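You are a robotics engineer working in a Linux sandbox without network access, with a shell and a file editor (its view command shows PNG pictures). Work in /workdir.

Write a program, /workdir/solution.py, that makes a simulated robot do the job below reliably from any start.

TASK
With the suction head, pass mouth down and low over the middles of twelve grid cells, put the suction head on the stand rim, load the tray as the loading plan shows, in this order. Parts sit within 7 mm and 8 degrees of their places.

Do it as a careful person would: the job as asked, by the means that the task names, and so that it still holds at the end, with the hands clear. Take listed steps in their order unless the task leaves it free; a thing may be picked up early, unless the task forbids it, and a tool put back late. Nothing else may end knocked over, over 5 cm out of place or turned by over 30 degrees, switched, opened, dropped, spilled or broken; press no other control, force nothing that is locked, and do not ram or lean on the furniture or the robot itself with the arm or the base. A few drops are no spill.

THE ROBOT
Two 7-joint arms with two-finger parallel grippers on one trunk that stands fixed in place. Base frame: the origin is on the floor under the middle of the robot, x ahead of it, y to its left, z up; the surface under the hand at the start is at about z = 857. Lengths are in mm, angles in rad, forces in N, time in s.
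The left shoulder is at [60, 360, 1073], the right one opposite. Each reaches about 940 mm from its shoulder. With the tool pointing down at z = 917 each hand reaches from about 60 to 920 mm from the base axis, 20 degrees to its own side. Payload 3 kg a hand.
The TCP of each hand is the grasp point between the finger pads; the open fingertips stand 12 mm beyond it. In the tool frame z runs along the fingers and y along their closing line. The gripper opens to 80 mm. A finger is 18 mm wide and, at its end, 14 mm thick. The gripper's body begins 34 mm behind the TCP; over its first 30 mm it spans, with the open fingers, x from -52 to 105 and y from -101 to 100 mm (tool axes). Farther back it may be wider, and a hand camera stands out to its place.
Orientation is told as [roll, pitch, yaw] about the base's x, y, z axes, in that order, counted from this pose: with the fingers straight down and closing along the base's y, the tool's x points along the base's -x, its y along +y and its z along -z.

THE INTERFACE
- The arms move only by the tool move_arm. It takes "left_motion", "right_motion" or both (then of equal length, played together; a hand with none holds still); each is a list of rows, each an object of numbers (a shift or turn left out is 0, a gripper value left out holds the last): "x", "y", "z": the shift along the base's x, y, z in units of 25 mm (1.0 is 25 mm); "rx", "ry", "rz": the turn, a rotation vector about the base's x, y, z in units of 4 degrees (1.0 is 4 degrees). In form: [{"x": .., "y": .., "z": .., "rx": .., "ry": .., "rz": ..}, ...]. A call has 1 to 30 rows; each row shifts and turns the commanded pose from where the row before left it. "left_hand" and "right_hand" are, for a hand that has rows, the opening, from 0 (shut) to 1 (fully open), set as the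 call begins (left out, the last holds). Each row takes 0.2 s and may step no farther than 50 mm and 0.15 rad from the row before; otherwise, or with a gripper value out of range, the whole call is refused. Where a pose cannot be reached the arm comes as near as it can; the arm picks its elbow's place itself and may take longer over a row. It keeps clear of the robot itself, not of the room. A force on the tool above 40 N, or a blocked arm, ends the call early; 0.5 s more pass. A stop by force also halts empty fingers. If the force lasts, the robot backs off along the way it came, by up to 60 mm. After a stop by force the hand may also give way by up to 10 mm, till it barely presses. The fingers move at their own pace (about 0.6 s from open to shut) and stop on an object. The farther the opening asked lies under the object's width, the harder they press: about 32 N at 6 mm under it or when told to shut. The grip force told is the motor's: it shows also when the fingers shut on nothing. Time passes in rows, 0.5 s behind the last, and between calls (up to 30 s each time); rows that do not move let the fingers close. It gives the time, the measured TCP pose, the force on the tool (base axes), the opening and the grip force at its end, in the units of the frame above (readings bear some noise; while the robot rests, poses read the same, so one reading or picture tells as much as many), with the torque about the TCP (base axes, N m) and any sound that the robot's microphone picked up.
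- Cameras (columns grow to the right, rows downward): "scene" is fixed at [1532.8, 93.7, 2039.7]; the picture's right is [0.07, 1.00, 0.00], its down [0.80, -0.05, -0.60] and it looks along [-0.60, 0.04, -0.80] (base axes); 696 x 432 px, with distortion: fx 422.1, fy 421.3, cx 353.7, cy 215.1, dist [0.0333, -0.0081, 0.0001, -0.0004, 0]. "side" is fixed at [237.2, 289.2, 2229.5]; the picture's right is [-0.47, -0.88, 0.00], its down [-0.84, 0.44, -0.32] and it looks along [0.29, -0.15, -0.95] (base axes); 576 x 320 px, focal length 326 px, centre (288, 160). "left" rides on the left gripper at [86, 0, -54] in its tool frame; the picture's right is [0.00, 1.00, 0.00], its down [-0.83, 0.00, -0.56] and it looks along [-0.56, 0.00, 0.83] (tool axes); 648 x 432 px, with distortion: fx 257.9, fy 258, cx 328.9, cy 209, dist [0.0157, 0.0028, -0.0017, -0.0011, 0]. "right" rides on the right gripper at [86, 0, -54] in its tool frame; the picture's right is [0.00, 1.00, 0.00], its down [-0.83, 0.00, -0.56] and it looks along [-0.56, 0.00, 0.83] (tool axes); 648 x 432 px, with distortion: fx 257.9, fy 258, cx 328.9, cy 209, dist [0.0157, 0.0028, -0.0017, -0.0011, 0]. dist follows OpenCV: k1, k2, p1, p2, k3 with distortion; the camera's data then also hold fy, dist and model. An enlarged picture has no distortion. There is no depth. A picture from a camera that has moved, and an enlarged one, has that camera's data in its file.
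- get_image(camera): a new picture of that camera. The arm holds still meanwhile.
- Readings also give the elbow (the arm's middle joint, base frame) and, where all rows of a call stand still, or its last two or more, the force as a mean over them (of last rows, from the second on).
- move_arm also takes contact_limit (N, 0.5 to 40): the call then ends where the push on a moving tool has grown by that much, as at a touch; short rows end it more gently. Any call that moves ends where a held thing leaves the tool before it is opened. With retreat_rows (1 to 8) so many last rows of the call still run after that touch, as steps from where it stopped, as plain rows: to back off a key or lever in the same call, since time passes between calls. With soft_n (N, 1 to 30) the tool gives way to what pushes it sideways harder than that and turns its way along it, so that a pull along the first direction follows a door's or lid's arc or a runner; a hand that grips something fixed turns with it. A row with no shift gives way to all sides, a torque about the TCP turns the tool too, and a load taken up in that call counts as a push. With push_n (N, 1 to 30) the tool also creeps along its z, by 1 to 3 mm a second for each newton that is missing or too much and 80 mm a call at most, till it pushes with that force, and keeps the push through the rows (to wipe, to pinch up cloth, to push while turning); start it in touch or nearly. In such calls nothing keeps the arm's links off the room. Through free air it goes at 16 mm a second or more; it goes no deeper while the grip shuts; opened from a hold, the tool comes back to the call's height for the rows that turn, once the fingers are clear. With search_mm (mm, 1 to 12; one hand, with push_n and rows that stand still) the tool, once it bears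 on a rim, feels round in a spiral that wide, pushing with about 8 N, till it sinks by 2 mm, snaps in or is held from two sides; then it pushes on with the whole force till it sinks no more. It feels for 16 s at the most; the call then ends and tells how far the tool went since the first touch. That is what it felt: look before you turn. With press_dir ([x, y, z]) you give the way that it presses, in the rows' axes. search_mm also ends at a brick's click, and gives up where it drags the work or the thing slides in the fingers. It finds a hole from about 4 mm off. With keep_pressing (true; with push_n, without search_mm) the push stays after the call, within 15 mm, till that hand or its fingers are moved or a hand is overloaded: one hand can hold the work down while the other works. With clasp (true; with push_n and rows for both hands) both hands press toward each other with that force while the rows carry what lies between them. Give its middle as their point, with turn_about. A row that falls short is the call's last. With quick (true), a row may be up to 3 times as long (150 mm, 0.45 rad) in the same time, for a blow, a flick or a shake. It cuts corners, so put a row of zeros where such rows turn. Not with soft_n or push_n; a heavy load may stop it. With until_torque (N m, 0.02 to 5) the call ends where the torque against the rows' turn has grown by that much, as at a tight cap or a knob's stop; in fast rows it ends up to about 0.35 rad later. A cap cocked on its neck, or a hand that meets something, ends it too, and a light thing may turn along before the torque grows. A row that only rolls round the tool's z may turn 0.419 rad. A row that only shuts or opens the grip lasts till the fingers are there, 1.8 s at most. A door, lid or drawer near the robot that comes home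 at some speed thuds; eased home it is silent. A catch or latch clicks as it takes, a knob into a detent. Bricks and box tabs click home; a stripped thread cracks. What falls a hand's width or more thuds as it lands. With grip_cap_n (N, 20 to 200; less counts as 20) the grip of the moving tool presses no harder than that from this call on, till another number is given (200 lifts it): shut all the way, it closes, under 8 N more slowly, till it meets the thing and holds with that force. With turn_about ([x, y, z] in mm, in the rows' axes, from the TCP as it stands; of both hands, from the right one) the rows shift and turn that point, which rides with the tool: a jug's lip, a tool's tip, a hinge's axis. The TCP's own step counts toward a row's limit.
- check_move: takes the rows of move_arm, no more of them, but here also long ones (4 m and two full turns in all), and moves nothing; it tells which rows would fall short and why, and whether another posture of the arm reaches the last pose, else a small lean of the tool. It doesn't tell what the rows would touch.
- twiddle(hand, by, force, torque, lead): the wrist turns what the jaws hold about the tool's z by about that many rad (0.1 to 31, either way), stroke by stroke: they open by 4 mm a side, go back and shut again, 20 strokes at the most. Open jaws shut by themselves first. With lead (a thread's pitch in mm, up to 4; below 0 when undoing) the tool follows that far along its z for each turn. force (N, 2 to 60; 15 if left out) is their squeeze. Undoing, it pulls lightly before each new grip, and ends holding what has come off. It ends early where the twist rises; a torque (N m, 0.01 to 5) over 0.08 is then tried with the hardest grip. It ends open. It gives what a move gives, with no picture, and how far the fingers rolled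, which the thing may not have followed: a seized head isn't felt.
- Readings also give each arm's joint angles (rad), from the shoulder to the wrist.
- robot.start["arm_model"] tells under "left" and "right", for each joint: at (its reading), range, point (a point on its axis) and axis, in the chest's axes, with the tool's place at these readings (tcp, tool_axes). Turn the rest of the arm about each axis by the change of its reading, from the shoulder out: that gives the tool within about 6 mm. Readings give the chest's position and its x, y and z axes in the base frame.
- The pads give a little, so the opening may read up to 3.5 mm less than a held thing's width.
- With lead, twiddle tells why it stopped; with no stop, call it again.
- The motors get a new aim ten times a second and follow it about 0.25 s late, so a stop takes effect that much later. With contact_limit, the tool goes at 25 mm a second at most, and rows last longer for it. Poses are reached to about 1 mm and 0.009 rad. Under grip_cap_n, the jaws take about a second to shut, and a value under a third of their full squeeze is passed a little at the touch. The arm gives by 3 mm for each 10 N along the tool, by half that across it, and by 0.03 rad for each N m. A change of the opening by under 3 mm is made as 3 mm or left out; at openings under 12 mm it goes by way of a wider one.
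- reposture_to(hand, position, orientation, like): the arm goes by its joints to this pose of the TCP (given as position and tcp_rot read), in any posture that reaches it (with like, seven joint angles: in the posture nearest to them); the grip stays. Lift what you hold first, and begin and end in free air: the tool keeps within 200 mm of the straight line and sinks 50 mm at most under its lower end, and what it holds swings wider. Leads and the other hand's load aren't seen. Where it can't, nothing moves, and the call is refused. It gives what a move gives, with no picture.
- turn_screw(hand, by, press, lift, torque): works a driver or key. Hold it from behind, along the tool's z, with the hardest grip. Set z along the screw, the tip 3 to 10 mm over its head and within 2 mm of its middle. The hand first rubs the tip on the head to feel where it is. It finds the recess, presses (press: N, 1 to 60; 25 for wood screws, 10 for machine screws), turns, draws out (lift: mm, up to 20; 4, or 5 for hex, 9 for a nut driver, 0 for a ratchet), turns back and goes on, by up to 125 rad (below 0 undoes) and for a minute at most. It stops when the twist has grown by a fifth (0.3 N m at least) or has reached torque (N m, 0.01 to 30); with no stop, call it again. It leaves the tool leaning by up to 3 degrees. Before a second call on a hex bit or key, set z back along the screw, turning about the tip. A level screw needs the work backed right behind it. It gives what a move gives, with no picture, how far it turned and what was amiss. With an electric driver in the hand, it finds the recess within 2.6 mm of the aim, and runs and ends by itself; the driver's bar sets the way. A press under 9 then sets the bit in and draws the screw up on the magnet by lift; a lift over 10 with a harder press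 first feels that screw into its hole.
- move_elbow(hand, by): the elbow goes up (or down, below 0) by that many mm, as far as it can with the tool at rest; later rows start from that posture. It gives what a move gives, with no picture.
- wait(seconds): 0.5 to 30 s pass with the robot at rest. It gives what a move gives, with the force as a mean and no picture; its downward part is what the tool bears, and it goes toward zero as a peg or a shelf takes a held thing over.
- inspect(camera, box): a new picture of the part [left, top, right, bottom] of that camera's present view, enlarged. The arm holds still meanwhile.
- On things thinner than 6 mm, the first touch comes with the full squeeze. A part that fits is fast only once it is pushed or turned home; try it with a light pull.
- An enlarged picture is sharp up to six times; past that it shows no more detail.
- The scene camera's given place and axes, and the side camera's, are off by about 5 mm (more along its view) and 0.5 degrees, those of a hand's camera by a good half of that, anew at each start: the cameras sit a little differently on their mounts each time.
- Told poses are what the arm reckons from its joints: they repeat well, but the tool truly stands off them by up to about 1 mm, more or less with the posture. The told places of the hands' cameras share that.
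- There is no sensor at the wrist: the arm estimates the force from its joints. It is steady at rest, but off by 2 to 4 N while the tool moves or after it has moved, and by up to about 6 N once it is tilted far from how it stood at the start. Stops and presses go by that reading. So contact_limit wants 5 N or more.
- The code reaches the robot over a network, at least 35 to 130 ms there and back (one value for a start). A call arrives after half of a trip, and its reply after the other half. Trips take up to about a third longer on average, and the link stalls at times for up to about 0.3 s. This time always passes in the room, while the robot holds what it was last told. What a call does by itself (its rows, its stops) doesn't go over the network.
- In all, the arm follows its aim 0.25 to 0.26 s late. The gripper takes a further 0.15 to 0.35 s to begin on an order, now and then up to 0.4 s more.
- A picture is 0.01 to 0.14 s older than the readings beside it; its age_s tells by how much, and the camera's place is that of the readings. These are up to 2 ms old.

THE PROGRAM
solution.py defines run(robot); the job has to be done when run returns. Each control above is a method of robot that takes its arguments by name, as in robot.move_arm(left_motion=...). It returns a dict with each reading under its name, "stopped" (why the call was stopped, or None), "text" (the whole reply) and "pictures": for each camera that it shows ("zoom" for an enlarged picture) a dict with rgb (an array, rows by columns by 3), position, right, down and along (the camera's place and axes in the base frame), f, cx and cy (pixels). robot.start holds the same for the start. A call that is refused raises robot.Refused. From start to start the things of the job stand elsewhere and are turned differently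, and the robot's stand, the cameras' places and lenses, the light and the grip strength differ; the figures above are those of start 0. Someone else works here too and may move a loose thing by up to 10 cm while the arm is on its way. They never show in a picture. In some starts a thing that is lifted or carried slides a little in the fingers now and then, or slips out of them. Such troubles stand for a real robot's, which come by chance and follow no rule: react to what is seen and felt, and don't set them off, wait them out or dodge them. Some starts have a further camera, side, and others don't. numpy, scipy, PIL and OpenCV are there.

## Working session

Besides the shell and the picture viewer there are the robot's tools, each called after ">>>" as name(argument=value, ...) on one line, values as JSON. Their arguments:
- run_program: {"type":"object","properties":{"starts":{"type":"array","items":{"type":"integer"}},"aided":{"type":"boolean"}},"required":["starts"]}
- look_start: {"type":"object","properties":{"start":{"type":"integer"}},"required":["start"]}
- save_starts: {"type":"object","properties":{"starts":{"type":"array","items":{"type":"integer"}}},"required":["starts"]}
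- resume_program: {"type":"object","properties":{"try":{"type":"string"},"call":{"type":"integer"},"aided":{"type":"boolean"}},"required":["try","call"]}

Start 0 reads:
time_s: 0.0
left_position: [581.9, 289.4, 1131.7]
left_tcp_rot: [0.0, 0.002, 0.0]
left_contact_force: [0.0, 0.0, 0.0]
left_ft_torque: [0.0, 0.0, 0.0]
left_finger_gap: 80.1
left_finger_force: 0.0
left_joint angles: [0.096, -0.101, 0.037, 2.028, 0.005, 1.216, 0.131]
left_elbow: [109.9, 352.0, 1396.1]
right_position: [522.3, -193.6, 1133.5]
right_tcp_rot: [0.0, 0.0, 0.0]
right_contact_force: [0.0, 0.0, 0.0]
right_ft_torque: [0.0, 0.0, 0.0]
right_finger_gap: 80.1
right_finger_force: 0.1
right_joint angles: [0.216, -0.211, 0.119, 2.142, 0.026, 1.21, 0.325]
right_elbow: [71.8, -347.0, 1398.9]
chest position: [-0.1, -0.3, 1073.1]
chest axes: [[1.0, 0.0, 0.0], [0.0, 1.0, 0.0], [0.0, 0.0, 1.0]]
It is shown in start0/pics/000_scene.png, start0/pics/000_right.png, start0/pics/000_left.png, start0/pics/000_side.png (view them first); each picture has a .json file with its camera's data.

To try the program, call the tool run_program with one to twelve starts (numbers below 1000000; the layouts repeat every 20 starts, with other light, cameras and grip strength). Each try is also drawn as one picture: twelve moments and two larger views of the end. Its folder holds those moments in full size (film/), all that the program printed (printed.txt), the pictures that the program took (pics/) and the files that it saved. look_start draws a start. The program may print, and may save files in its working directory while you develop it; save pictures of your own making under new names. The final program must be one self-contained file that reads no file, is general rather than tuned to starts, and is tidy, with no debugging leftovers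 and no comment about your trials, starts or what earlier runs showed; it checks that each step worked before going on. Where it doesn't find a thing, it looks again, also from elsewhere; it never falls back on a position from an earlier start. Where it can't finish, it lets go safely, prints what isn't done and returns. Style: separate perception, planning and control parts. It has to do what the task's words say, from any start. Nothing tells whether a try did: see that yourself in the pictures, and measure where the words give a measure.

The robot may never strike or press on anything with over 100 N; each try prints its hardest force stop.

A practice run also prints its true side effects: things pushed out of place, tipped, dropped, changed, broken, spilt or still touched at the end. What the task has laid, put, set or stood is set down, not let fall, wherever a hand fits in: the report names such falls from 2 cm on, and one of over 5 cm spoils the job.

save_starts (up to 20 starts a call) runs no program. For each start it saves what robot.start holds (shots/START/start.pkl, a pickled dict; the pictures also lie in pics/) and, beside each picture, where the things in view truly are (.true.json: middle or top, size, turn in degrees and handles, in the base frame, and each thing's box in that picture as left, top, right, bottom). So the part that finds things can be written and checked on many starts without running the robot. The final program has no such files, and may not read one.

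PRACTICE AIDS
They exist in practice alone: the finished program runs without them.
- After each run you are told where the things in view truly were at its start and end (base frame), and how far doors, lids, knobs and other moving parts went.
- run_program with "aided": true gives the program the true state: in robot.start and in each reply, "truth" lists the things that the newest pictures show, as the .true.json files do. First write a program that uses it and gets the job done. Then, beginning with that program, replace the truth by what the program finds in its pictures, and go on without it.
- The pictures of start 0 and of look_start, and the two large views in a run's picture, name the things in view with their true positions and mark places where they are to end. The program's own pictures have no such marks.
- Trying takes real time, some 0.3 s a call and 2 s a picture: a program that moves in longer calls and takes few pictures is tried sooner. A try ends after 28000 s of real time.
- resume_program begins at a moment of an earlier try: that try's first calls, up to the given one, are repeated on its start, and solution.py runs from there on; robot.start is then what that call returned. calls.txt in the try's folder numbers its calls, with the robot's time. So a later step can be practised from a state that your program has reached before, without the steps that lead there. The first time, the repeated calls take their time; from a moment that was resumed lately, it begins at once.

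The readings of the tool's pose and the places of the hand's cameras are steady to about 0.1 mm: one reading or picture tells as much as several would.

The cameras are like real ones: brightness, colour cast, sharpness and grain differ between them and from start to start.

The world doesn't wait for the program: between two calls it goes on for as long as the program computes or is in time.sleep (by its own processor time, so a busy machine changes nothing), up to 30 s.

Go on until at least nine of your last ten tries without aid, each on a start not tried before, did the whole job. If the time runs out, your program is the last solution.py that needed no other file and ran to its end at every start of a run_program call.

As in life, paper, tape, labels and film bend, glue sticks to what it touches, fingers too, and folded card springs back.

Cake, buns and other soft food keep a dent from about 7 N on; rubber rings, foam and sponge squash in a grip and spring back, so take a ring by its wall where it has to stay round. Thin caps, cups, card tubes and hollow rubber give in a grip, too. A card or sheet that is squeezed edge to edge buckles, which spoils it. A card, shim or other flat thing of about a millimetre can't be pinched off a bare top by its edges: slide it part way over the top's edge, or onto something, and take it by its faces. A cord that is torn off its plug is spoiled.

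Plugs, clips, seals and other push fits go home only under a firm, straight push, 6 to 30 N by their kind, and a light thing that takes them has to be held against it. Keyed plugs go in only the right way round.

```bash
cd /workdir; ls -laR . | head -50; cat start0/pics/*.json; nproc; free -g; python3 -c "import cv2, scipy, numpy; print(cv2.__version__, scipy.__version__, numpy.__version__)"
```

```text
.:
total 16
drwxr-xr-x  4 agent agent 4096 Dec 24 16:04 .
drwxr-xr-x 22 root  root  4096 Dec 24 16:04 ..
drwxr-xr-x  2 agent agent 4096 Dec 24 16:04 pics
drwxr-xr-x  3 agent agent 4096 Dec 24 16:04 start0

./pics:
total 8
drwxr-xr-x 2 agent agent 4096 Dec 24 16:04 .
drwxr-xr-x 4 agent agent 4096 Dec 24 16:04 ..

./start0:
total 12
drwxr-xr-x 3 agent agent 4096 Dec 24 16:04 .
drwxr-xr-x 4 agent agent 4096 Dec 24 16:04 ..
drwxr-xr-x 2 agent agent 4096 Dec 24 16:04 pics

./start0/pics:
total 1632
drwxr-xr-x 2 agent agent   4096 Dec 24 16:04 .
drwxr-xr-x 3 agent agent   4096 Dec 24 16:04 ..
-rw-r--r-- 1 agent agent    271 Jan  1  1970 000_left.json
-rw-r--r-- 1 agent agent 418339 Jan  1  1970 000_left.png
-rw-r--r-- 1 agent agent    275 Jan  1  1970 000_right.json
-rw-r--r-- 1 agent agent 428707 Jan  1  1970 000_right.png
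-rw-r--r-- 1 agent agent    274 Jan  1  1970 000_scene.json
-rw-r--r-- 1 agent agent 459382 Jan  1  1970 000_scene.png
-rw-r--r-- 1 agent agent    197 Jan  1  1970 000_side.json
-rw-r--r-- 1 agent agent 330546 Jan  1  1970 000_side.png
{"position": [495.8, 290.4, 1184.9], "right": [-0.002, 1.0, -0.0016], "down": [0.828, 0.0025, 0.5606], "along": [0.5607, -0.0002, -0.828], "f": 257.9, "cx": 328.9, "cy": 209.0, "fy": 258.0, "dist": [0.0157, 0.0028, -0.0017, -0.0011, 0], "model": "radial", "age_s": 0.051}{"position": [437.4, -194.2, 1186.8], "right": [-0.0008, 1.0, -0.0011], "down": [0.8268, 0.0013, 0.5625], "along": [0.5625, -0.0005, -0.8268], "f": 257.9, "cx": 328.9, "cy": 209.0, "fy": 258.0, "dist": [0.0157, 0.0028, -0.0017, -0.0011, 0], "model": "radial", "age_s": 0.043}{"position": [1532.8, 93.7, 2039.7], "right": [0.0669, 0.9978, 0.0], "down": [0.7971, -0.0535, -0.6015], "along": [-0.6002, 0.0403, -0.7989], "f": 422.1, "cx": 353.7, "cy": 215.1, "fy": 421.3, "dist": [0.0333, -0.0081, 0.0001, -0.0004, 0], "model": "radial", "age_s": 0.089}{"position": [237.2, 289.2, 2229.5], "right": [-0.4666, -0.8845, 0.0], "down": [-0.8373, 0.4417, -0.3223], "along": [0.2851, -0.1504, -0.9466], "f": 325.5, "cx": 288.0, "cy": 160.0, "age_s": 0.039}2
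               total        used        free      shared  buff/cache   available
Mem:               3           0           3           0           0           3
Swap:              0           0           0
4.12.0 1.16.1 2.3.5
```

View /workdir/start0/pics/000_scene.png

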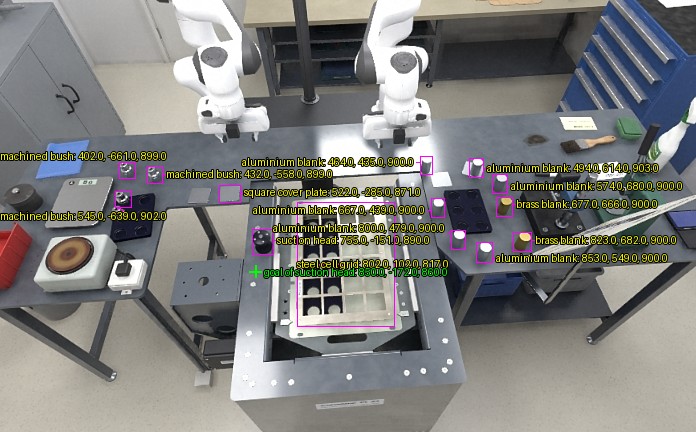

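View /workdir/start0/pics/000_right.png

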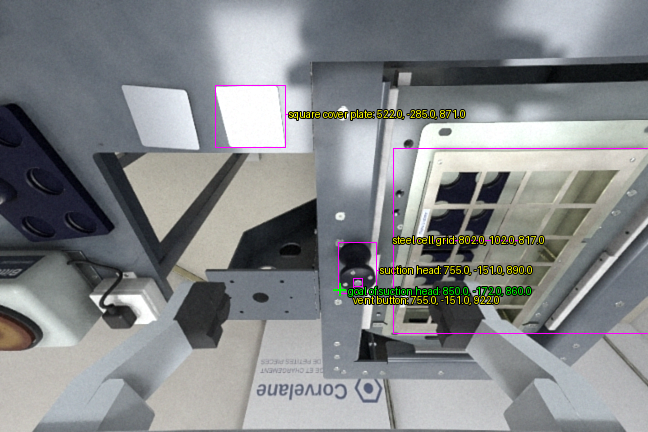

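View /workdir/start0/pics/000_left.png

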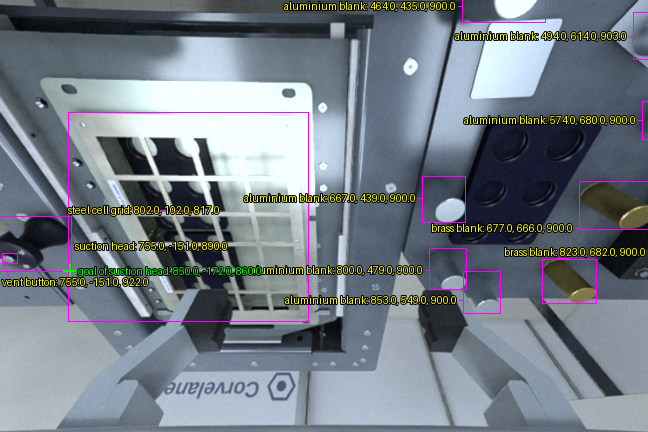

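View /workdir/start0/pics/000_side.png

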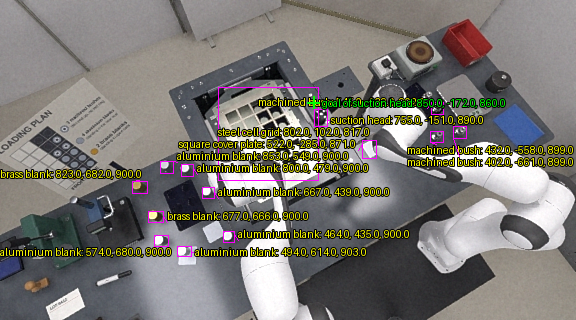

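>>> save_starts(starts=[0,1,2,3,4,5,6,7,8,9,10,11,12,13,14,15,16,17,18,19])

```text
shots/0: start.pkl, pics/000_scene.true.json, pics/000_right.true.json, pics/000_left.true.json, pics/000_side.true.json
shots/1: start.pkl, pics/000_scene.true.json, pics/000_right.true.json, pics/000_left.true.json, pics/000_side.true.json
shots/2: start.pkl, pics/000_scene.true.json, pics/000_right.true.json, pics/000_left.true.json, pics/000_side.true.json
shots/3: start.pkl, pics/000_scene.true.json, pics/000_right.true.json, pics/000_left.true.json, pics/000_side.true.json
shots/4: start.pkl, pics/000_scene.true.json, pics/000_right.true.json, pics/000_left.true.json, pics/000_side.true.json
shots/5: start.pkl, pics/000_scene.true.json, pics/000_right.true.json, pics/000_left.true.json, pics/000_side.true.json
shots/6: start.pkl, pics/000_scene.true.json, pics/000_right.true.json, pics/000_left.true.json, pics/000_side.true.json
shots/7: start.pkl, pics/000_scene.true.json, pics/000_right.true.json, pics/000_left.true.json, pics/000_side.true.json
shots/8: start.pkl, pics/000_scene.true.json, pics/000_right.true.json, pics/000_left.true.json, pics/000_side.true.json
shots/9: start.pkl, pics/000_scene.true.json, pics/000_right.true.json, pics/000_left.true.json, pics/000_side.true.json
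shots/10: start.pkl, pics/000_scene.true.json, pics/000_right.true.json, pics/000_left.true.json, pics/000_side.true.json
shots/11: start.pkl, pics/000_scene.true.json, pics/000_right.true.json, pics/000_left.true.json, pics/000_side.true.json
shots/12: start.pkl, pics/000_scene.true.json, pics/000_right.true.json, pics/000_left.true.json, pics/000_side.true.json
shots/13: start.pkl, pics/000_scene.true.json, pics/000_right.true.json, pics/000_left.true.json, pics/000_side.true.json
shots/14: start.pkl, pics/000_scene.true.json, pics/000_right.true.json, pics/000_left.true.json, pics/000_side.true.json
shots/15: start.pkl, pics/000_scene.true.json, pics/000_right.true.json, pics/000_left.true.json, pics/000_side.true.json
shots/16: start.pkl, pics/000_scene.true.json, pics/000_right.true.json, pics/000_left.true.json, pics/000_side.true.json
shots/17: start.pkl, pics/000_scene.true.json, pics/000_right.true.json, pics/000_left.true.json, pics/000_side.true.json
shots/18: start.pkl, pics/000_scene.true.json, pics/000_right.true.json, pics/000_left.true.json, pics/000_side.true.json
shots/19: start.pkl, pics/000_scene.true.json, pics/000_right.true.json, pics/000_left.true.json, pics/000_side.true.json
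```

```bash
cd /workdir; ls shots/0 shots/0/pics; cat shots/0/pics/000_scene.true.json; echo; python3 -c "
import pickle
d=pickle.load(open('shots/0/start.pkl','rb'))
for k,v in d.items():
    if k=='pictures':
        for c,p in v.items(): print(c,{a:(b if a!='rgb' else b.shape) for a,b in p.items()})
    else: print(k,':',v)
"
```

```text
shots/0:
pics
start.pkl

shots/0/pics:
000_left.json
000_left.png
000_left.true.json
000_right.json
000_right.png
000_right.true.json
000_scene.json
000_scene.png
000_scene.true.json
000_side.json
000_side.png
000_side.true.json
{"time_s": 0.0, "things": [{"name": "suction head", "centre": [755.0, -151.0, 890.0], "size": [57.0, 57.0, 60.0], "yaw": 169.0, "tilt": 0, "foot_top_z": [860.0, 920.0], "box": [252, 229, 273, 254]}, {"name": "steel cell grid", "centre": [802.0, 102.0, 817.0], "size": [290.0, 448.0, 45.0], "yaw": -90.0, "tilt": 0, "foot_top_z": [795.0, 840.0], "box": [297, 202, 394, 326]}, {"name": "stand rim", "top": [850.0, -172.0, 860.0], "size": [72.0, 480.0], "yaw": -90.0}, {"name": "aluminium blank", "centre": [800.0, 479.0, 900.0], "size": [35.0, 35.0, 60.0], "yaw": 169.0, "tilt": 0, "foot_top_z": [870.0, 930.0], "box": [451, 230, 465, 249]}, {"name": "aluminium blank", "centre": [667.0, 439.0, 900.0], "size": [35.0, 35.0, 60.0], "yaw": -84.0, "tilt": 0, "foot_top_z": [870.0, 930.0], "box": [431, 198, 444, 217]}, {"name": "aluminium blank", "centre": [574.0, 680.0, 900.0], "size": [35.0, 35.0, 60.0], "yaw": 132.0, "tilt": 0, "foot_top_z": [870.0, 930.0], "box": [492, 174, 507, 193]}, {"name": "aluminium blank", "centre": [464.0, 435.0, 900.0], "size": [35.0, 35.0, 60.0], "yaw": -41.0, "tilt": 0, "foot_top_z": [870.0, 930.0], "box": [420, 156, 432, 174]}, {"name": "aluminium blank", "centre": [853.0, 549.0, 900.0], "size":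 [35.0, 35.0, 60.0], "yaw": -76.0, "tilt": 0, "foot_top_z": [870.0, 930.0], "box": [476, 242, 492, 262]}, {"name": "aluminium blank", "centre": [494.0, 614.0, 903.0], "size": [35.0, 35.0, 60.0], "yaw": 13.0, "tilt": 0, "foot_top_z": [873.0, 933.0], "box": [469, 158, 483, 177]}, {"name": "brass blank", "centre": [677.0, 666.0, 900.0], "size": [35.0, 35.0, 60.0], "yaw": 61.0, "tilt": 0, "foot_top_z": [870.0, 930.0], "box": [496, 197, 512, 216]}, {"name": "brass blank", "centre": [823.0, 682.0, 900.0], "size": [35.0, 35.0, 60.0], "yaw": -18.0, "tilt": 0, "foot_top_z": [870.0, 930.0], "box": [513, 232, 531, 251]}, {"name": "machined bush", "centre": [545.0, -639.0, 902.0], "size": [35.0, 35.0, 58.0], "yaw": -83.0, "tilt": 0, "foot_top_z": [873.0, 931.0], "box": [115, 191, 131, 207]}, {"name": "machined bush", "centre": [432.0, -558.0, 899.0], "size": [35.0, 35.0, 58.0], "yaw": 163.0, "tilt": 0, "foot_top_z": [870.0, 928.0], "box": [147, 166, 162, 183]}, {"name": "machined bush", "centre": [402.0, -661.0, 899.0], "size": [35.0, 35.0, 58.0], "yaw": 58.0, "tilt": 0, "foot_top_z": [870.0, 928.0], "box": [119, 162, 135, 178]}, {"name": "square cover plate", "centre": [522.0, -285.0, 871.0], "size": [70.0, 70.0, 3.0], "yaw": -89.0, "tilt": 0, "foot_top_z": [870.0, 873.0], "box": [219, 185, 240, 202]}, {"name": "vent button", "centre": [755.0, -151.0, 922.0], "handles": [[755.0, -151.0, 925.0]], "moves": "slides", "axis": [0.0, 0.0, -1.0], "now": -0.0, "shut_open": [0.0, 3.0]}]}
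stopped : None
text : time_s: 0.0
left_position: [581.9, 289.4, 1131.7]
left_tcp_rot: [0.0, 0.002, 0.0]
left_contact_force: [0.0, 0.0, 0.0]
left_ft_torque: [0.0, 0.0, 0.0]
left_finger_gap: 80.1
left_finger_force: 0.0
left_joint angles: [0.096, -0.101, 0.037, 2.028, 0.005, 1.216, 0.131]
left_elbow: [109.9, 352.0, 1396.1]
right_position: [522.3, -193.6, 1133.5]
right_tcp_rot: [0.0, 0.0, 0.0]
right_contact_force: [0.0, 0.0, 0.0]
right_ft_torque: [0.0, 0.0, 0.0]
right_finger_gap: 80.1
right_finger_force: 0.1
right_joint angles: [0.216, -0.211, 0.119, 2.142, 0.026, 1.21, 0.325]
right_elbow: [71.8, -347.0, 1398.9]
chest position: [-0.1, -0.3, 1073.1]
chest axes: [[1.0, 0.0, 0.0], [0.0, 1.0, 0.0], [0.0, 0.0, 1.0]]
time_s : 0.0
left_position : [581.9, 289.4, 1131.7]
left_tcp_rot : [0.0, 0.002, 0.0]
left_contact_force : [0.0, 0.0, 0.0]
left_ft_torque : [0.0, 0.0, 0.0]
left_finger_gap : 80.1
left_finger_force : 0.0
left_joint angles : [0.096, -0.101, 0.037, 2.028, 0.005, 1.216, 0.131]
left_elbow : [109.9, 352.0, 1396.1]
right_position : [522.3, -193.6, 1133.5]
right_tcp_rot : [0.0, 0.0, 0.0]
right_contact_force : [0.0, 0.0, 0.0]
right_ft_torque : [0.0, 0.0, 0.0]
right_finger_gap : 80.1
right_finger_force : 0.1
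right_joint angles : [0.216, -0.211, 0.119, 2.142, 0.026, 1.21, 0.325]
right_elbow : [71.8, -347.0, 1398.9]
chest position : [-0.1, -0.3, 1073.1]
chest axes : [[1.0, 0.0, 0.0], [0.0, 1.0, 0.0], [0.0, 0.0, 1.0]]
scene {'position': array([1532.8,   93.7, 2039.7]), 'right': array([0.0669, 0.9978, 0.    ]), 'down': array([ 0.7971, -0.0535, -0.6015]), 'along': array([-0.6002,  0.0403, -0.7989]), 'f': 422.1, 'cx': 353.7, 'cy': 215.1, 'fy': 421.3, 'dist': array([ 0.0333, -0.0081,  0.0001, -0.0004,  0.    ]), 'model': 'radial', 'age_s': 0.089, 'rgb': (432, 696, 3)}
right {'position': array([ 437.4, -194.2, 1186.8]), 'right': array([-8.0e-04,  1.0e+00, -1.1e-03]), 'down': array([0.8268, 0.0013, 0.5625]), 'along': array([ 5.625e-01, -5.000e-04, -8.268e-01]), 'f': 257.9, 'cx': 328.9, 'cy': 209.0, 'fy': 258.0, 'dist': array([ 0.0157,  0.0028, -0.0017, -0.0011,  0.    ]), 'model': 'radial', 'age_s': 0.043, 'rgb': (432, 648, 3)}
left {'position': array([ 495.8,  290.4, 1184.9]), 'right': array([-0.002 ,  1.    , -0.0016]), 'down': array([0.828 , 0.0025, 0.5606]), 'along': array([ 5.607e-01, -2.000e-04, -8.280e-01]), 'f': 257.9, 'cx': 328.9, 'cy': 209.0, 'fy': 258.0, 'dist': array([ 0.0157,  0.0028, -0.0017, -0.0011,  0.    ]), 'model': 'radial', 'age_s': 0.051, 'rgb': (432, 648, 3)}
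side {'position': array([ 237.2,  289.2, 2229.5]), 'right': array([-0.4666, -0.8845,  0.    ]), 'down': array([-0.8373,  0.4417, -0.3223]), 'along': array([ 0.2851, -0.1504, -0.9466]), 'f': 325.5, 'cx': 288.0, 'cy': 160.0, 'age_s': 0.039, 'rgb': (320, 576, 3)}
arm_model : {'left': {'at': [0.09634, -0.10088, 0.0363, 2.02842, 0.00489, 1.2158, 0.1316], 'range': [[-2.86234, 2.86234], [-1.72788, 1.72788], [-2.86234, 2.86234], [0.10472, 3.03687], [-2.86234, 2.86234], [-0.57596, 3.12414], [-3.64774, 2.07694]], 'point': [[60.0, 360.0, 0.0], [60.0, 360.0, 0.0], [28.3, 363.1, 314.4], [109.7, 352.2, 322.7], [494.9, 301.0, 265.9], [494.9, 301.0, 265.9], [582.0, 289.5, 158.8]], 'axis': [[0.0, 0.0, -1.0], [0.0962, 0.9954, 0.0], [0.1003, -0.0097, -0.9949], [0.1321, 0.9912, 0.0037], [-0.929, 0.1225, 0.3492], [0.1304, 0.9915, -0.0009], [0.0018, 0.0007, 1.0]], 'slides': [False, False, False, False, False, False, False], 'tcp': [581.8, 289.4, 58.8], 'tool_axes': [[-1.0, -0.0009, 0.0018], [-0.0009, 1.0, -0.0007], [-0.0018, -0.0007, -1.0]]}, 'right': {'at': [0.21712, -0.21066, 0.11938, 2.14169, 0.02653, 1.20916, 0.32498], 'range': [[-2.86234, 2.86234], [-1.72788, 1.72788], [-2.86234, 2.86234], [0.10472, 3.03687], [-2.86234, 2.86234], [-0.57596, 3.12414], [-3.64774, 2.07694]], 'point': [[60.0, -360.0, 0.0], [60.0, -360.0, 0.0], [-4.5, -374.2, 309.0], [71.6, -347.4, 326.1], [438.9, -221.5, 267.5], [438.9, -221.5, 267.5], [522.4, -193.4, 160.5]], 'axis': [[0.0, 0.0, 1.0], [-0.2155, 0.9765, 0.0], [-0.2043, -0.0451, 0.9779], [-0.3276, 0.9445, -0.0249], [0.8866, 0.2982, -0.3536], [-0.3189, 0.9478, -0.0001], [0.0002, 0.0, -1.0]], 'slides': [False, False, False, False, False, False, False], 'tcp': [522.4, -193.4, 60.5], 'tool_axes': [[-1.0, 0.0005, -0.0002], [0.0005, 1.0, 0.0], [0.0002, 0.0, -1.0]]}}
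```

```bash
cd /workdir; cat > tools_m.py <<'E'
import cv2, numpy as np, pickle, json, glob
def montage(ims, cols, scale=1.0, labels=None):
    ims=[cv2.resize(i,None,fx=scale,fy=scale,interpolation=cv2.INTER_AREA if scale<1 else cv2.INTER_CUBIC) if scale!=1 else i.copy() for i in ims]
    h=max(i.shape[0] for i in ims); w=max(i.shape[1] for i in ims)
    rows=(len(ims)+cols-1)//cols
    out=np.zeros((rows*h,cols*w,3),np.uint8)
    for k,i in enumerate(ims):
        if i.ndim==2: i=cv2.cvtColor(i,cv2.COLOR_GRAY2BGR)
        if labels: cv2.putText(i,str(labels[k]),(4,16),0,0.55,(0,0,255),2)
        out[k//cols*h:k//cols*h+i.shape[0],k%cols*w:k%cols*w+i.shape[1]]=i
    return out
E
mkdir -p v; python3 -c "
from tools_m import *
for a in range(0,20,4):
    ims=[cv2.imread(f'shots/{s}/pics/000_scene.png') for s in range(a,a+4)]
    print([i.shape for i in ims])
    cv2.imwrite(f'v/sc{a}.png',montage(ims,2,1.3,list(range(a,a+4))))
"; for s in 0 1 2 3 4 5; do python3 -c "
import json
d=json.load(open('shots/$s/pics/000_scene.true.json'))
print('---',$s)
for t in d['things']: print({k:v for k,v in t.items() if k not in('box','tilt')})
"; done
```

```text
[(432, 696, 3), (432, 696, 3), (432, 696, 3), (432, 696, 3)]
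[(432, 696, 3), (432, 696, 3), (432, 696, 3), (432, 696, 3)]
[(432, 696, 3), (432, 696, 3), (432, 696, 3), (432, 696, 3)]
[(432, 696, 3), (432, 696, 3), (432, 696, 3), (432, 696, 3)]
[(432, 696, 3), (432, 696, 3), (432, 696, 3), (432, 696, 3)]
--- 0
{'name': 'suction head', 'centre': [755.0, -151.0, 890.0], 'size': [57.0, 57.0, 60.0], 'yaw': 169.0, 'foot_top_z': [860.0, 920.0]}
{'name': 'steel cell grid', 'centre': [802.0, 102.0, 817.0], 'size': [290.0, 448.0, 45.0], 'yaw': -90.0, 'foot_top_z': [795.0, 840.0]}
{'name': 'stand rim', 'top': [850.0, -172.0, 860.0], 'size': [72.0, 480.0], 'yaw': -90.0}
{'name': 'aluminium blank', 'centre': [800.0, 479.0, 900.0], 'size': [35.0, 35.0, 60.0], 'yaw': 169.0, 'foot_top_z': [870.0, 930.0]}
{'name': 'aluminium blank', 'centre': [667.0, 439.0, 900.0], 'size': [35.0, 35.0, 60.0], 'yaw': -84.0, 'foot_top_z': [870.0, 930.0]}
{'name': 'aluminium blank', 'centre': [574.0, 680.0, 900.0], 'size': [35.0, 35.0, 60.0], 'yaw': 132.0, 'foot_top_z': [870.0, 930.0]}
{'name': 'aluminium blank', 'centre': [464.0, 435.0, 900.0], 'size': [35.0, 35.0, 60.0], 'yaw': -41.0, 'foot_top_z': [870.0, 930.0]}
{'name': 'aluminium blank', 'centre': [853.0, 549.0, 900.0], 'size': [35.0, 35.0, 60.0], 'yaw': -76.0, 'foot_top_z': [870.0, 930.0]}
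{'name': 'aluminium blank', 'centre': [494.0, 614.0, 903.0], 'size': [35.0, 35.0, 60.0], 'yaw': 13.0, 'foot_top_z': [873.0, 933.0]}
{'name': 'brass blank', 'centre': [677.0, 666.0, 900.0], 'size': [35.0, 35.0, 60.0], 'yaw': 61.0, 'foot_top_z': [870.0, 930.0]}
{'name': 'brass blank', 'centre': [823.0, 682.0, 900.0], 'size': [35.0, 35.0, 60.0], 'yaw': -18.0, 'foot_top_z': [870.0, 930.0]}
{'name': 'machined bush', 'centre': [545.0, -639.0, 902.0], 'size': [35.0, 35.0, 58.0], 'yaw': -83.0, 'foot_top_z': [873.0, 931.0]}
{'name': 'machined bush', 'centre': [432.0, -558.0, 899.0], 'size': [35.0, 35.0, 58.0], 'yaw': 163.0, 'foot_top_z': [870.0, 928.0]}
{'name': 'machined bush', 'centre': [402.0, -661.0, 899.0], 'size': [35.0, 35.0, 58.0], 'yaw': 58.0, 'foot_top_z': [870.0, 928.0]}
{'name': 'square cover plate', 'centre': [522.0, -285.0, 871.0], 'size': [70.0, 70.0, 3.0], 'yaw': -89.0, 'foot_top_z': [870.0, 873.0]}
{'name': 'vent button', 'centre': [755.0, -151.0, 922.0], 'handles': [[755.0, -151.0, 925.0]], 'moves': 'slides', 'axis': [0.0, 0.0, -1.0], 'now': -0.0, 'shut_open': [0.0, 3.0]}
--- 1
{'name': 'suction head', 'centre': [783.0, -246.0, 890.0], 'size': [57.0, 57.0, 60.0], 'yaw': 8.0, 'foot_top_z': [860.0, 920.0]}
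{'name': 'steel cell grid', 'centre': [802.0, 2.0, 817.0], 'size': [290.0, 448.0, 45.0], 'yaw': -90.0, 'foot_top_z': [795.0, 840.0]}
{'name': 'stand rim', 'top': [850.0, -272.0, 860.0], 'size': [72.0, 480.0], 'yaw': -90.0}
{'name': 'aluminium blank', 'centre': [755.0, 576.0, 900.0], 'size': [35.0, 35.0, 60.0], 'yaw': 71.0, 'foot_top_z': [870.0, 930.0]}
{'name': 'aluminium blank', 'centre': [529.0, 492.0, 903.0], 'size': [35.0, 35.0, 60.0], 'yaw': 73.0, 'foot_top_z': [873.0, 933.0]}
{'name': 'aluminium blank', 'centre': [858.0, 472.0, 900.0], 'size': [35.0, 35.0, 60.0], 'yaw': -105.0, 'foot_top_z': [870.0, 930.0]}
{'name': 'aluminium blank', 'centre': [742.0, 362.0, 900.0], 'size': [35.0, 35.0, 60.0], 'yaw': -64.0, 'foot_top_z': [870.0, 930.0]}
{'name': 'aluminium blank', 'centre': [800.0, 465.0, 900.0], 'size': [35.0, 35.0, 60.0], 'yaw': 83.0, 'foot_top_z': [870.0, 930.0]}
{'name': 'aluminium blank', 'centre': [819.0, 401.0, 900.0], 'size': [35.0, 35.0, 60.0], 'yaw': 57.0, 'foot_top_z': [870.0, 930.0]}
{'name': 'brass blank', 'centre': [690.0, 557.0, 900.0], 'size': [35.0, 35.0, 60.0], 'yaw': -108.0, 'foot_top_z': [870.0, 930.0]}
{'name': 'brass blank', 'centre': [516.0, 583.0, 900.0], 'size': [35.0, 35.0, 60.0], 'yaw': -121.0, 'foot_top_z': [870.0, 930.0]}
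{'name': 'machined bush', 'centre': [424.0, -606.0, 899.0], 'size': [35.0, 35.0, 58.0], 'yaw': -111.0, 'foot_top_z': [870.0, 928.0]}
{'name': 'machined bush', 'centre': [484.0, -621.0, 899.0], 'size': [35.0, 35.0, 58.0], 'yaw': -71.0, 'foot_top_z': [870.0, 928.0]}
{'name': 'machined bush', 'centre': [746.0, -636.0, 899.0], 'size': [35.0, 35.0, 58.0], 'yaw': -158.0, 'foot_top_z': [870.0, 928.0]}
{'name': 'vent button', 'centre': [783.0, -246.0, 922.0], 'handles': [[783.0, -246.0, 925.0]], 'moves': 'slides', 'axis': [0.0, 0.0, -1.0], 'now': -0.0, 'shut_open': [0.0, 3.0]}
{'name': 'square cover plate', 'centre': [515.0, 385.0, 871.0], 'size': [70.0, 70.0, 3.0], 'yaw': -88.0, 'foot_top_z': [870.0, 873.0]}
--- 2
{'name': 'suction head', 'centre': [724.0, -238.0, 890.0], 'size': [57.0, 57.0, 60.0], 'yaw': -65.0, 'foot_top_z': [860.0, 920.0]}
{'name': 'steel cell grid', 'centre': [802.0, 2.0, 817.0], 'size': [290.0, 448.0, 45.0], 'yaw': -90.0, 'foot_top_z': [795.0, 840.0]}
{'name': 'stand rim', 'top': [850.0, -272.0, 860.0], 'size': [72.0, 480.0], 'yaw': -90.0}
{'name': 'aluminium blank', 'centre': [793.0, 341.0, 900.0], 'size': [35.0, 35.0, 60.0], 'yaw': 46.0, 'foot_top_z': [870.0, 930.0]}
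{'name': 'aluminium blank', 'centre': [698.0, 604.0, 900.0], 'size': [35.0, 35.0, 60.0], 'yaw': -120.0, 'foot_top_z': [870.0, 930.0]}
{'name': 'aluminium blank', 'centre': [808.0, 530.0, 900.0], 'size': [35.0, 35.0, 60.0], 'yaw': -162.0, 'foot_top_z': [870.0, 930.0]}
{'name': 'aluminium blank', 'centre': [508.0, 464.0, 902.0], 'size': [35.0, 35.0, 60.0], 'yaw': 140.0, 'foot_top_z': [869.0, 934.0]}
{'name': 'aluminium blank', 'centre': [487.0, 539.0, 903.0], 'size': [35.0, 35.0, 60.0], 'yaw': 30.0, 'foot_top_z': [873.0, 933.0]}
{'name': 'aluminium blank', 'centre': [611.0, 336.0, 900.0], 'size': [35.0, 35.0, 60.0], 'yaw': -61.0, 'foot_top_z': [870.0, 930.0]}
{'name': 'brass blank', 'centre': [830.0, 597.0, 900.0], 'size': [35.0, 35.0, 60.0], 'yaw': 48.0, 'foot_top_z': [870.0, 930.0]}
{'name': 'brass blank', 'centre': [851.0, 456.0, 900.0], 'size': [35.0, 35.0, 60.0], 'yaw': -91.0, 'foot_top_z': [870.0, 930.0]}
{'name': 'machined bush', 'centre': [413.0, -636.0, 899.0], 'size': [35.0, 35.0, 58.0], 'yaw': -152.0, 'foot_top_z': [870.0, 928.0]}
{'name': 'machined bush', 'centre': [414.0, -709.0, 899.0], 'size': [35.0, 35.0, 58.0], 'yaw': -164.0, 'foot_top_z': [870.0, 928.0]}
{'name': 'machined bush', 'centre': [494.0, -601.0, 899.0], 'size': [35.0, 35.0, 58.0], 'yaw': -75.0, 'foot_top_z': [870.0, 928.0]}
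{'name': 'vent button', 'centre': [724.0, -238.0, 922.0], 'handles': [[724.0, -238.0, 925.0]], 'moves': 'slides', 'axis': [0.0, 0.0, -1.0], 'now': -0.0, 'shut_open': [0.0, 3.0]}
{'name': 'square cover plate', 'centre': [515.0, 385.0, 871.0], 'size': [70.0, 70.0, 3.0], 'yaw': -88.0, 'foot_top_z': [870.0, 873.0]}
--- 3
{'name': 'suction head', 'centre': [789.0, -189.0, 890.0], 'size': [57.0, 57.0, 60.0], 'yaw': -104.0, 'foot_top_z': [860.0, 920.0]}
{'name': 'steel cell grid', 'centre': [802.0, 51.0, 817.0], 'size': [290.0, 448.0, 45.0], 'yaw': -90.0, 'foot_top_z': [795.0, 840.0]}
{'name': 'stand rim', 'top': [850.0, -222.0, 860.0], 'size': [72.0, 480.0], 'yaw': -90.0}
{'name': 'aluminium blank', 'centre': [594.0, 594.0, 900.0], 'size': [35.0, 35.0, 60.0], 'yaw': 108.0, 'foot_top_z': [870.0, 930.0]}
{'name': 'aluminium blank', 'centre': [827.0, 450.0, 900.0], 'size': [35.0, 35.0, 60.0], 'yaw': -123.0, 'foot_top_z': [870.0, 930.0]}
{'name': 'aluminium blank', 'centre': [534.0, 454.0, 903.0], 'size': [35.0, 35.0, 60.0], 'yaw': 136.0, 'foot_top_z': [869.0, 937.0]}
{'name': 'aluminium blank', 'centre': [898.0, 484.0, 900.0], 'size': [35.0, 35.0, 60.0], 'yaw': 151.0, 'foot_top_z': [870.0, 930.0]}
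{'name': 'aluminium blank', 'centre': [825.0, 562.0, 900.0], 'size': [35.0, 35.0, 60.0], 'yaw': -77.0, 'foot_top_z': [870.0, 930.0]}
{'name': 'aluminium blank', 'centre': [754.0, 387.0, 900.0], 'size': [35.0, 35.0, 60.0], 'yaw': -174.0, 'foot_top_z': [870.0, 930.0]}
{'name': 'brass blank', 'centre': [711.0, 653.0, 900.0], 'size': [35.0, 35.0, 60.0], 'yaw': 22.0, 'foot_top_z': [870.0, 930.0]}
{'name': 'brass blank', 'centre': [805.0, 636.0, 900.0], 'size': [35.0, 35.0, 60.0], 'yaw': -142.0, 'foot_top_z': [870.0, 930.0]}
{'name': 'machined bush', 'centre': [438.0, -558.0, 899.0], 'size': [35.0, 35.0, 58.0], 'yaw': 40.0, 'foot_top_z': [870.0, 928.0]}
{'name': 'machined bush', 'centre': [515.0, -626.0, 902.0], 'size': [35.0, 35.0, 58.0], 'yaw': -88.0, 'foot_top_z': [873.0, 931.0]}
{'name': 'machined bush', 'centre': [529.0, -553.0, 899.0], 'size': [35.0, 35.0, 58.0], 'yaw': 38.0, 'foot_top_z': [870.0, 928.0]}
{'name': 'vent button', 'centre': [789.0, -189.0, 922.0], 'handles': [[789.0, -189.0, 925.0]], 'moves': 'slides', 'axis': [0.0, 0.0, -1.0], 'now': -0.0, 'shut_open': [0.0, 3.0]}
{'name': 'square cover plate', 'centre': [522.0, -335.0, 871.0], 'size': [70.0, 70.0, 3.0], 'yaw': -89.0, 'foot_top_z': [870.0, 873.0]}
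--- 4
{'name': 'suction head', 'centre': [793.0, -19.0, 870.0], 'size': [57.0, 57.0, 60.0], 'yaw': 171.0, 'foot_top_z': [826.0, 914.0]}
{'name': 'steel cell grid', 'centre': [802.0, 151.0, 817.0], 'size': [290.0, 448.0, 45.0], 'yaw': -90.0, 'foot_top_z': [795.0, 840.0]}
{'name': 'stand rim', 'top': [850.0, -122.0, 860.0], 'size': [72.0, 480.0], 'yaw': -90.0}
{'name': 'aluminium blank', 'centre': [471.0, 625.0, 903.0], 'size': [35.0, 35.0, 60.0], 'yaw': 101.0, 'foot_top_z': [873.0, 933.0]}
{'name': 'aluminium blank', 'centre': [814.0, 681.0, 900.0], 'size': [35.0, 35.0, 60.0], 'yaw': 53.0, 'foot_top_z': [870.0, 930.0]}
{'name': 'aluminium blank', 'centre': [717.0, 480.0, 900.0], 'size': [35.0, 35.0, 60.0], 'yaw': -121.0, 'foot_top_z': [870.0, 930.0]}
{'name': 'aluminium blank', 'centre': [837.0, 578.0, 900.0], 'size': [35.0, 35.0, 60.0], 'yaw': -128.0, 'foot_top_z': [870.0, 930.0]}
{'name': 'aluminium blank', 'centre': [462.0, 503.0, 903.0], 'size': [35.0, 35.0, 60.0], 'yaw': -162.0, 'foot_top_z': [873.0, 933.0]}
{'name': 'aluminium blank', 'centre': [670.0, 707.0, 900.0], 'size': [35.0, 35.0, 60.0], 'yaw': -99.0, 'foot_top_z': [870.0, 930.0]}
{'name': 'brass blank', 'centre': [586.0, 490.0, 900.0], 'size': [35.0, 35.0, 60.0], 'yaw': 151.0, 'foot_top_z': [870.0, 930.0]}
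{'name': 'brass blank', 'centre': [787.0, 493.0, 900.0], 'size': [35.0, 35.0, 60.0], 'yaw': 90.0, 'foot_top_z': [870.0, 930.0]}
{'name': 'machined bush', 'centre': [348.0, -479.0, 899.0], 'size': [35.0, 35.0, 58.0], 'yaw': -46.0, 'foot_top_z': [870.0, 928.0]}
{'name': 'machined bush', 'centre': [563.0, -497.0, 902.0], 'size': [35.0, 35.0, 58.0], 'yaw': -96.0, 'foot_top_z': [873.0, 931.0]}
{'name': 'machined bush', 'centre': [444.0, -516.0, 899.0], 'size': [35.0, 35.0, 58.0], 'yaw': -132.0, 'foot_top_z': [870.0, 928.0]}
{'name': 'square cover plate', 'centre': [522.0, -235.0, 871.0], 'size': [70.0, 70.0, 3.0], 'yaw': -89.0, 'foot_top_z': [870.0, 873.0]}
{'name': 'vent button', 'centre': [795.0, 13.0, 866.0], 'handles': [[795.0, 15.0, 866.0]], 'moves': 'slides', 'axis': [-0.04, -0.99, 0.12], 'now': -0.0, 'shut_open': [0.0, 3.0]}
--- 5
{'name': 'suction head', 'centre': [625.0, -263.0, 890.0], 'size': [57.0, 57.0, 60.0], 'yaw': 23.0, 'foot_top_z': [860.0, 920.0]}
{'name': 'steel cell grid', 'centre': [802.0, 2.0, 817.0], 'size': [290.0, 448.0, 45.0], 'yaw': -90.0, 'foot_top_z': [795.0, 840.0]}
{'name': 'stand rim', 'top': [850.0, -272.0, 860.0], 'size': [72.0, 480.0], 'yaw': -90.0}
{'name': 'aluminium blank', 'centre': [534.0, 469.0, 903.0], 'size': [35.0, 35.0, 60.0], 'yaw': 39.0, 'foot_top_z': [873.0, 933.0]}
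{'name': 'aluminium blank', 'centre': [492.0, 364.0, 903.0], 'size': [35.0, 35.0, 60.0], 'yaw': -109.0, 'foot_top_z': [873.0, 933.0]}
{'name': 'aluminium blank', 'centre': [818.0, 471.0, 900.0], 'size': [35.0, 35.0, 60.0], 'yaw': -151.0, 'foot_top_z': [870.0, 930.0]}
{'name': 'aluminium blank', 'centre': [736.0, 345.0, 900.0], 'size': [35.0, 35.0, 60.0], 'yaw': 81.0, 'foot_top_z': [870.0, 930.0]}
{'name': 'aluminium blank', 'centre': [585.0, 611.0, 900.0], 'size': [35.0, 35.0, 60.0], 'yaw': 92.0, 'foot_top_z': [870.0, 930.0]}
{'name': 'aluminium blank', 'centre': [832.0, 570.0, 900.0], 'size': [35.0, 35.0, 60.0], 'yaw': -163.0, 'foot_top_z': [870.0, 930.0]}
{'name': 'brass blank', 'centre': [836.0, 408.0, 900.0], 'size': [35.0, 35.0, 60.0], 'yaw': 164.0, 'foot_top_z': [870.0, 930.0]}
{'name': 'brass blank', 'centre': [749.0, 546.0, 900.0], 'size': [35.0, 35.0, 60.0], 'yaw': 93.0, 'foot_top_z': [870.0, 930.0]}
{'name': 'machined bush', 'centre': [372.0, -668.0, 899.0], 'size': [35.0, 35.0, 58.0], 'yaw': 35.0, 'foot_top_z': [870.0, 928.0]}
{'name': 'machined bush', 'centre': [451.0, -663.0, 899.0], 'size': [35.0, 35.0, 58.0], 'yaw': 122.0, 'foot_top_z': [870.0, 928.0]}
{'name': 'machined bush', 'centre': [603.0, -663.0, 902.0], 'size': [35.0, 35.0, 58.0], 'yaw': -82.0, 'foot_top_z': [873.0, 931.0]}
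{'name': 'vent button', 'centre': [625.0, -263.0, 922.0], 'handles': [[625.0, -263.0, 925.0]], 'moves': 'slides', 'axis': [0.0, 0.0, -1.0], 'now': -0.0, 'shut_open': [0.0, 3.0]}
{'name': 'square cover plate', 'centre': [489.0, 382.0, 871.0], 'size': [70.0, 70.0, 3.0], 'yaw': -84.0, 'foot_top_z': [870.0, 873.0]}
```

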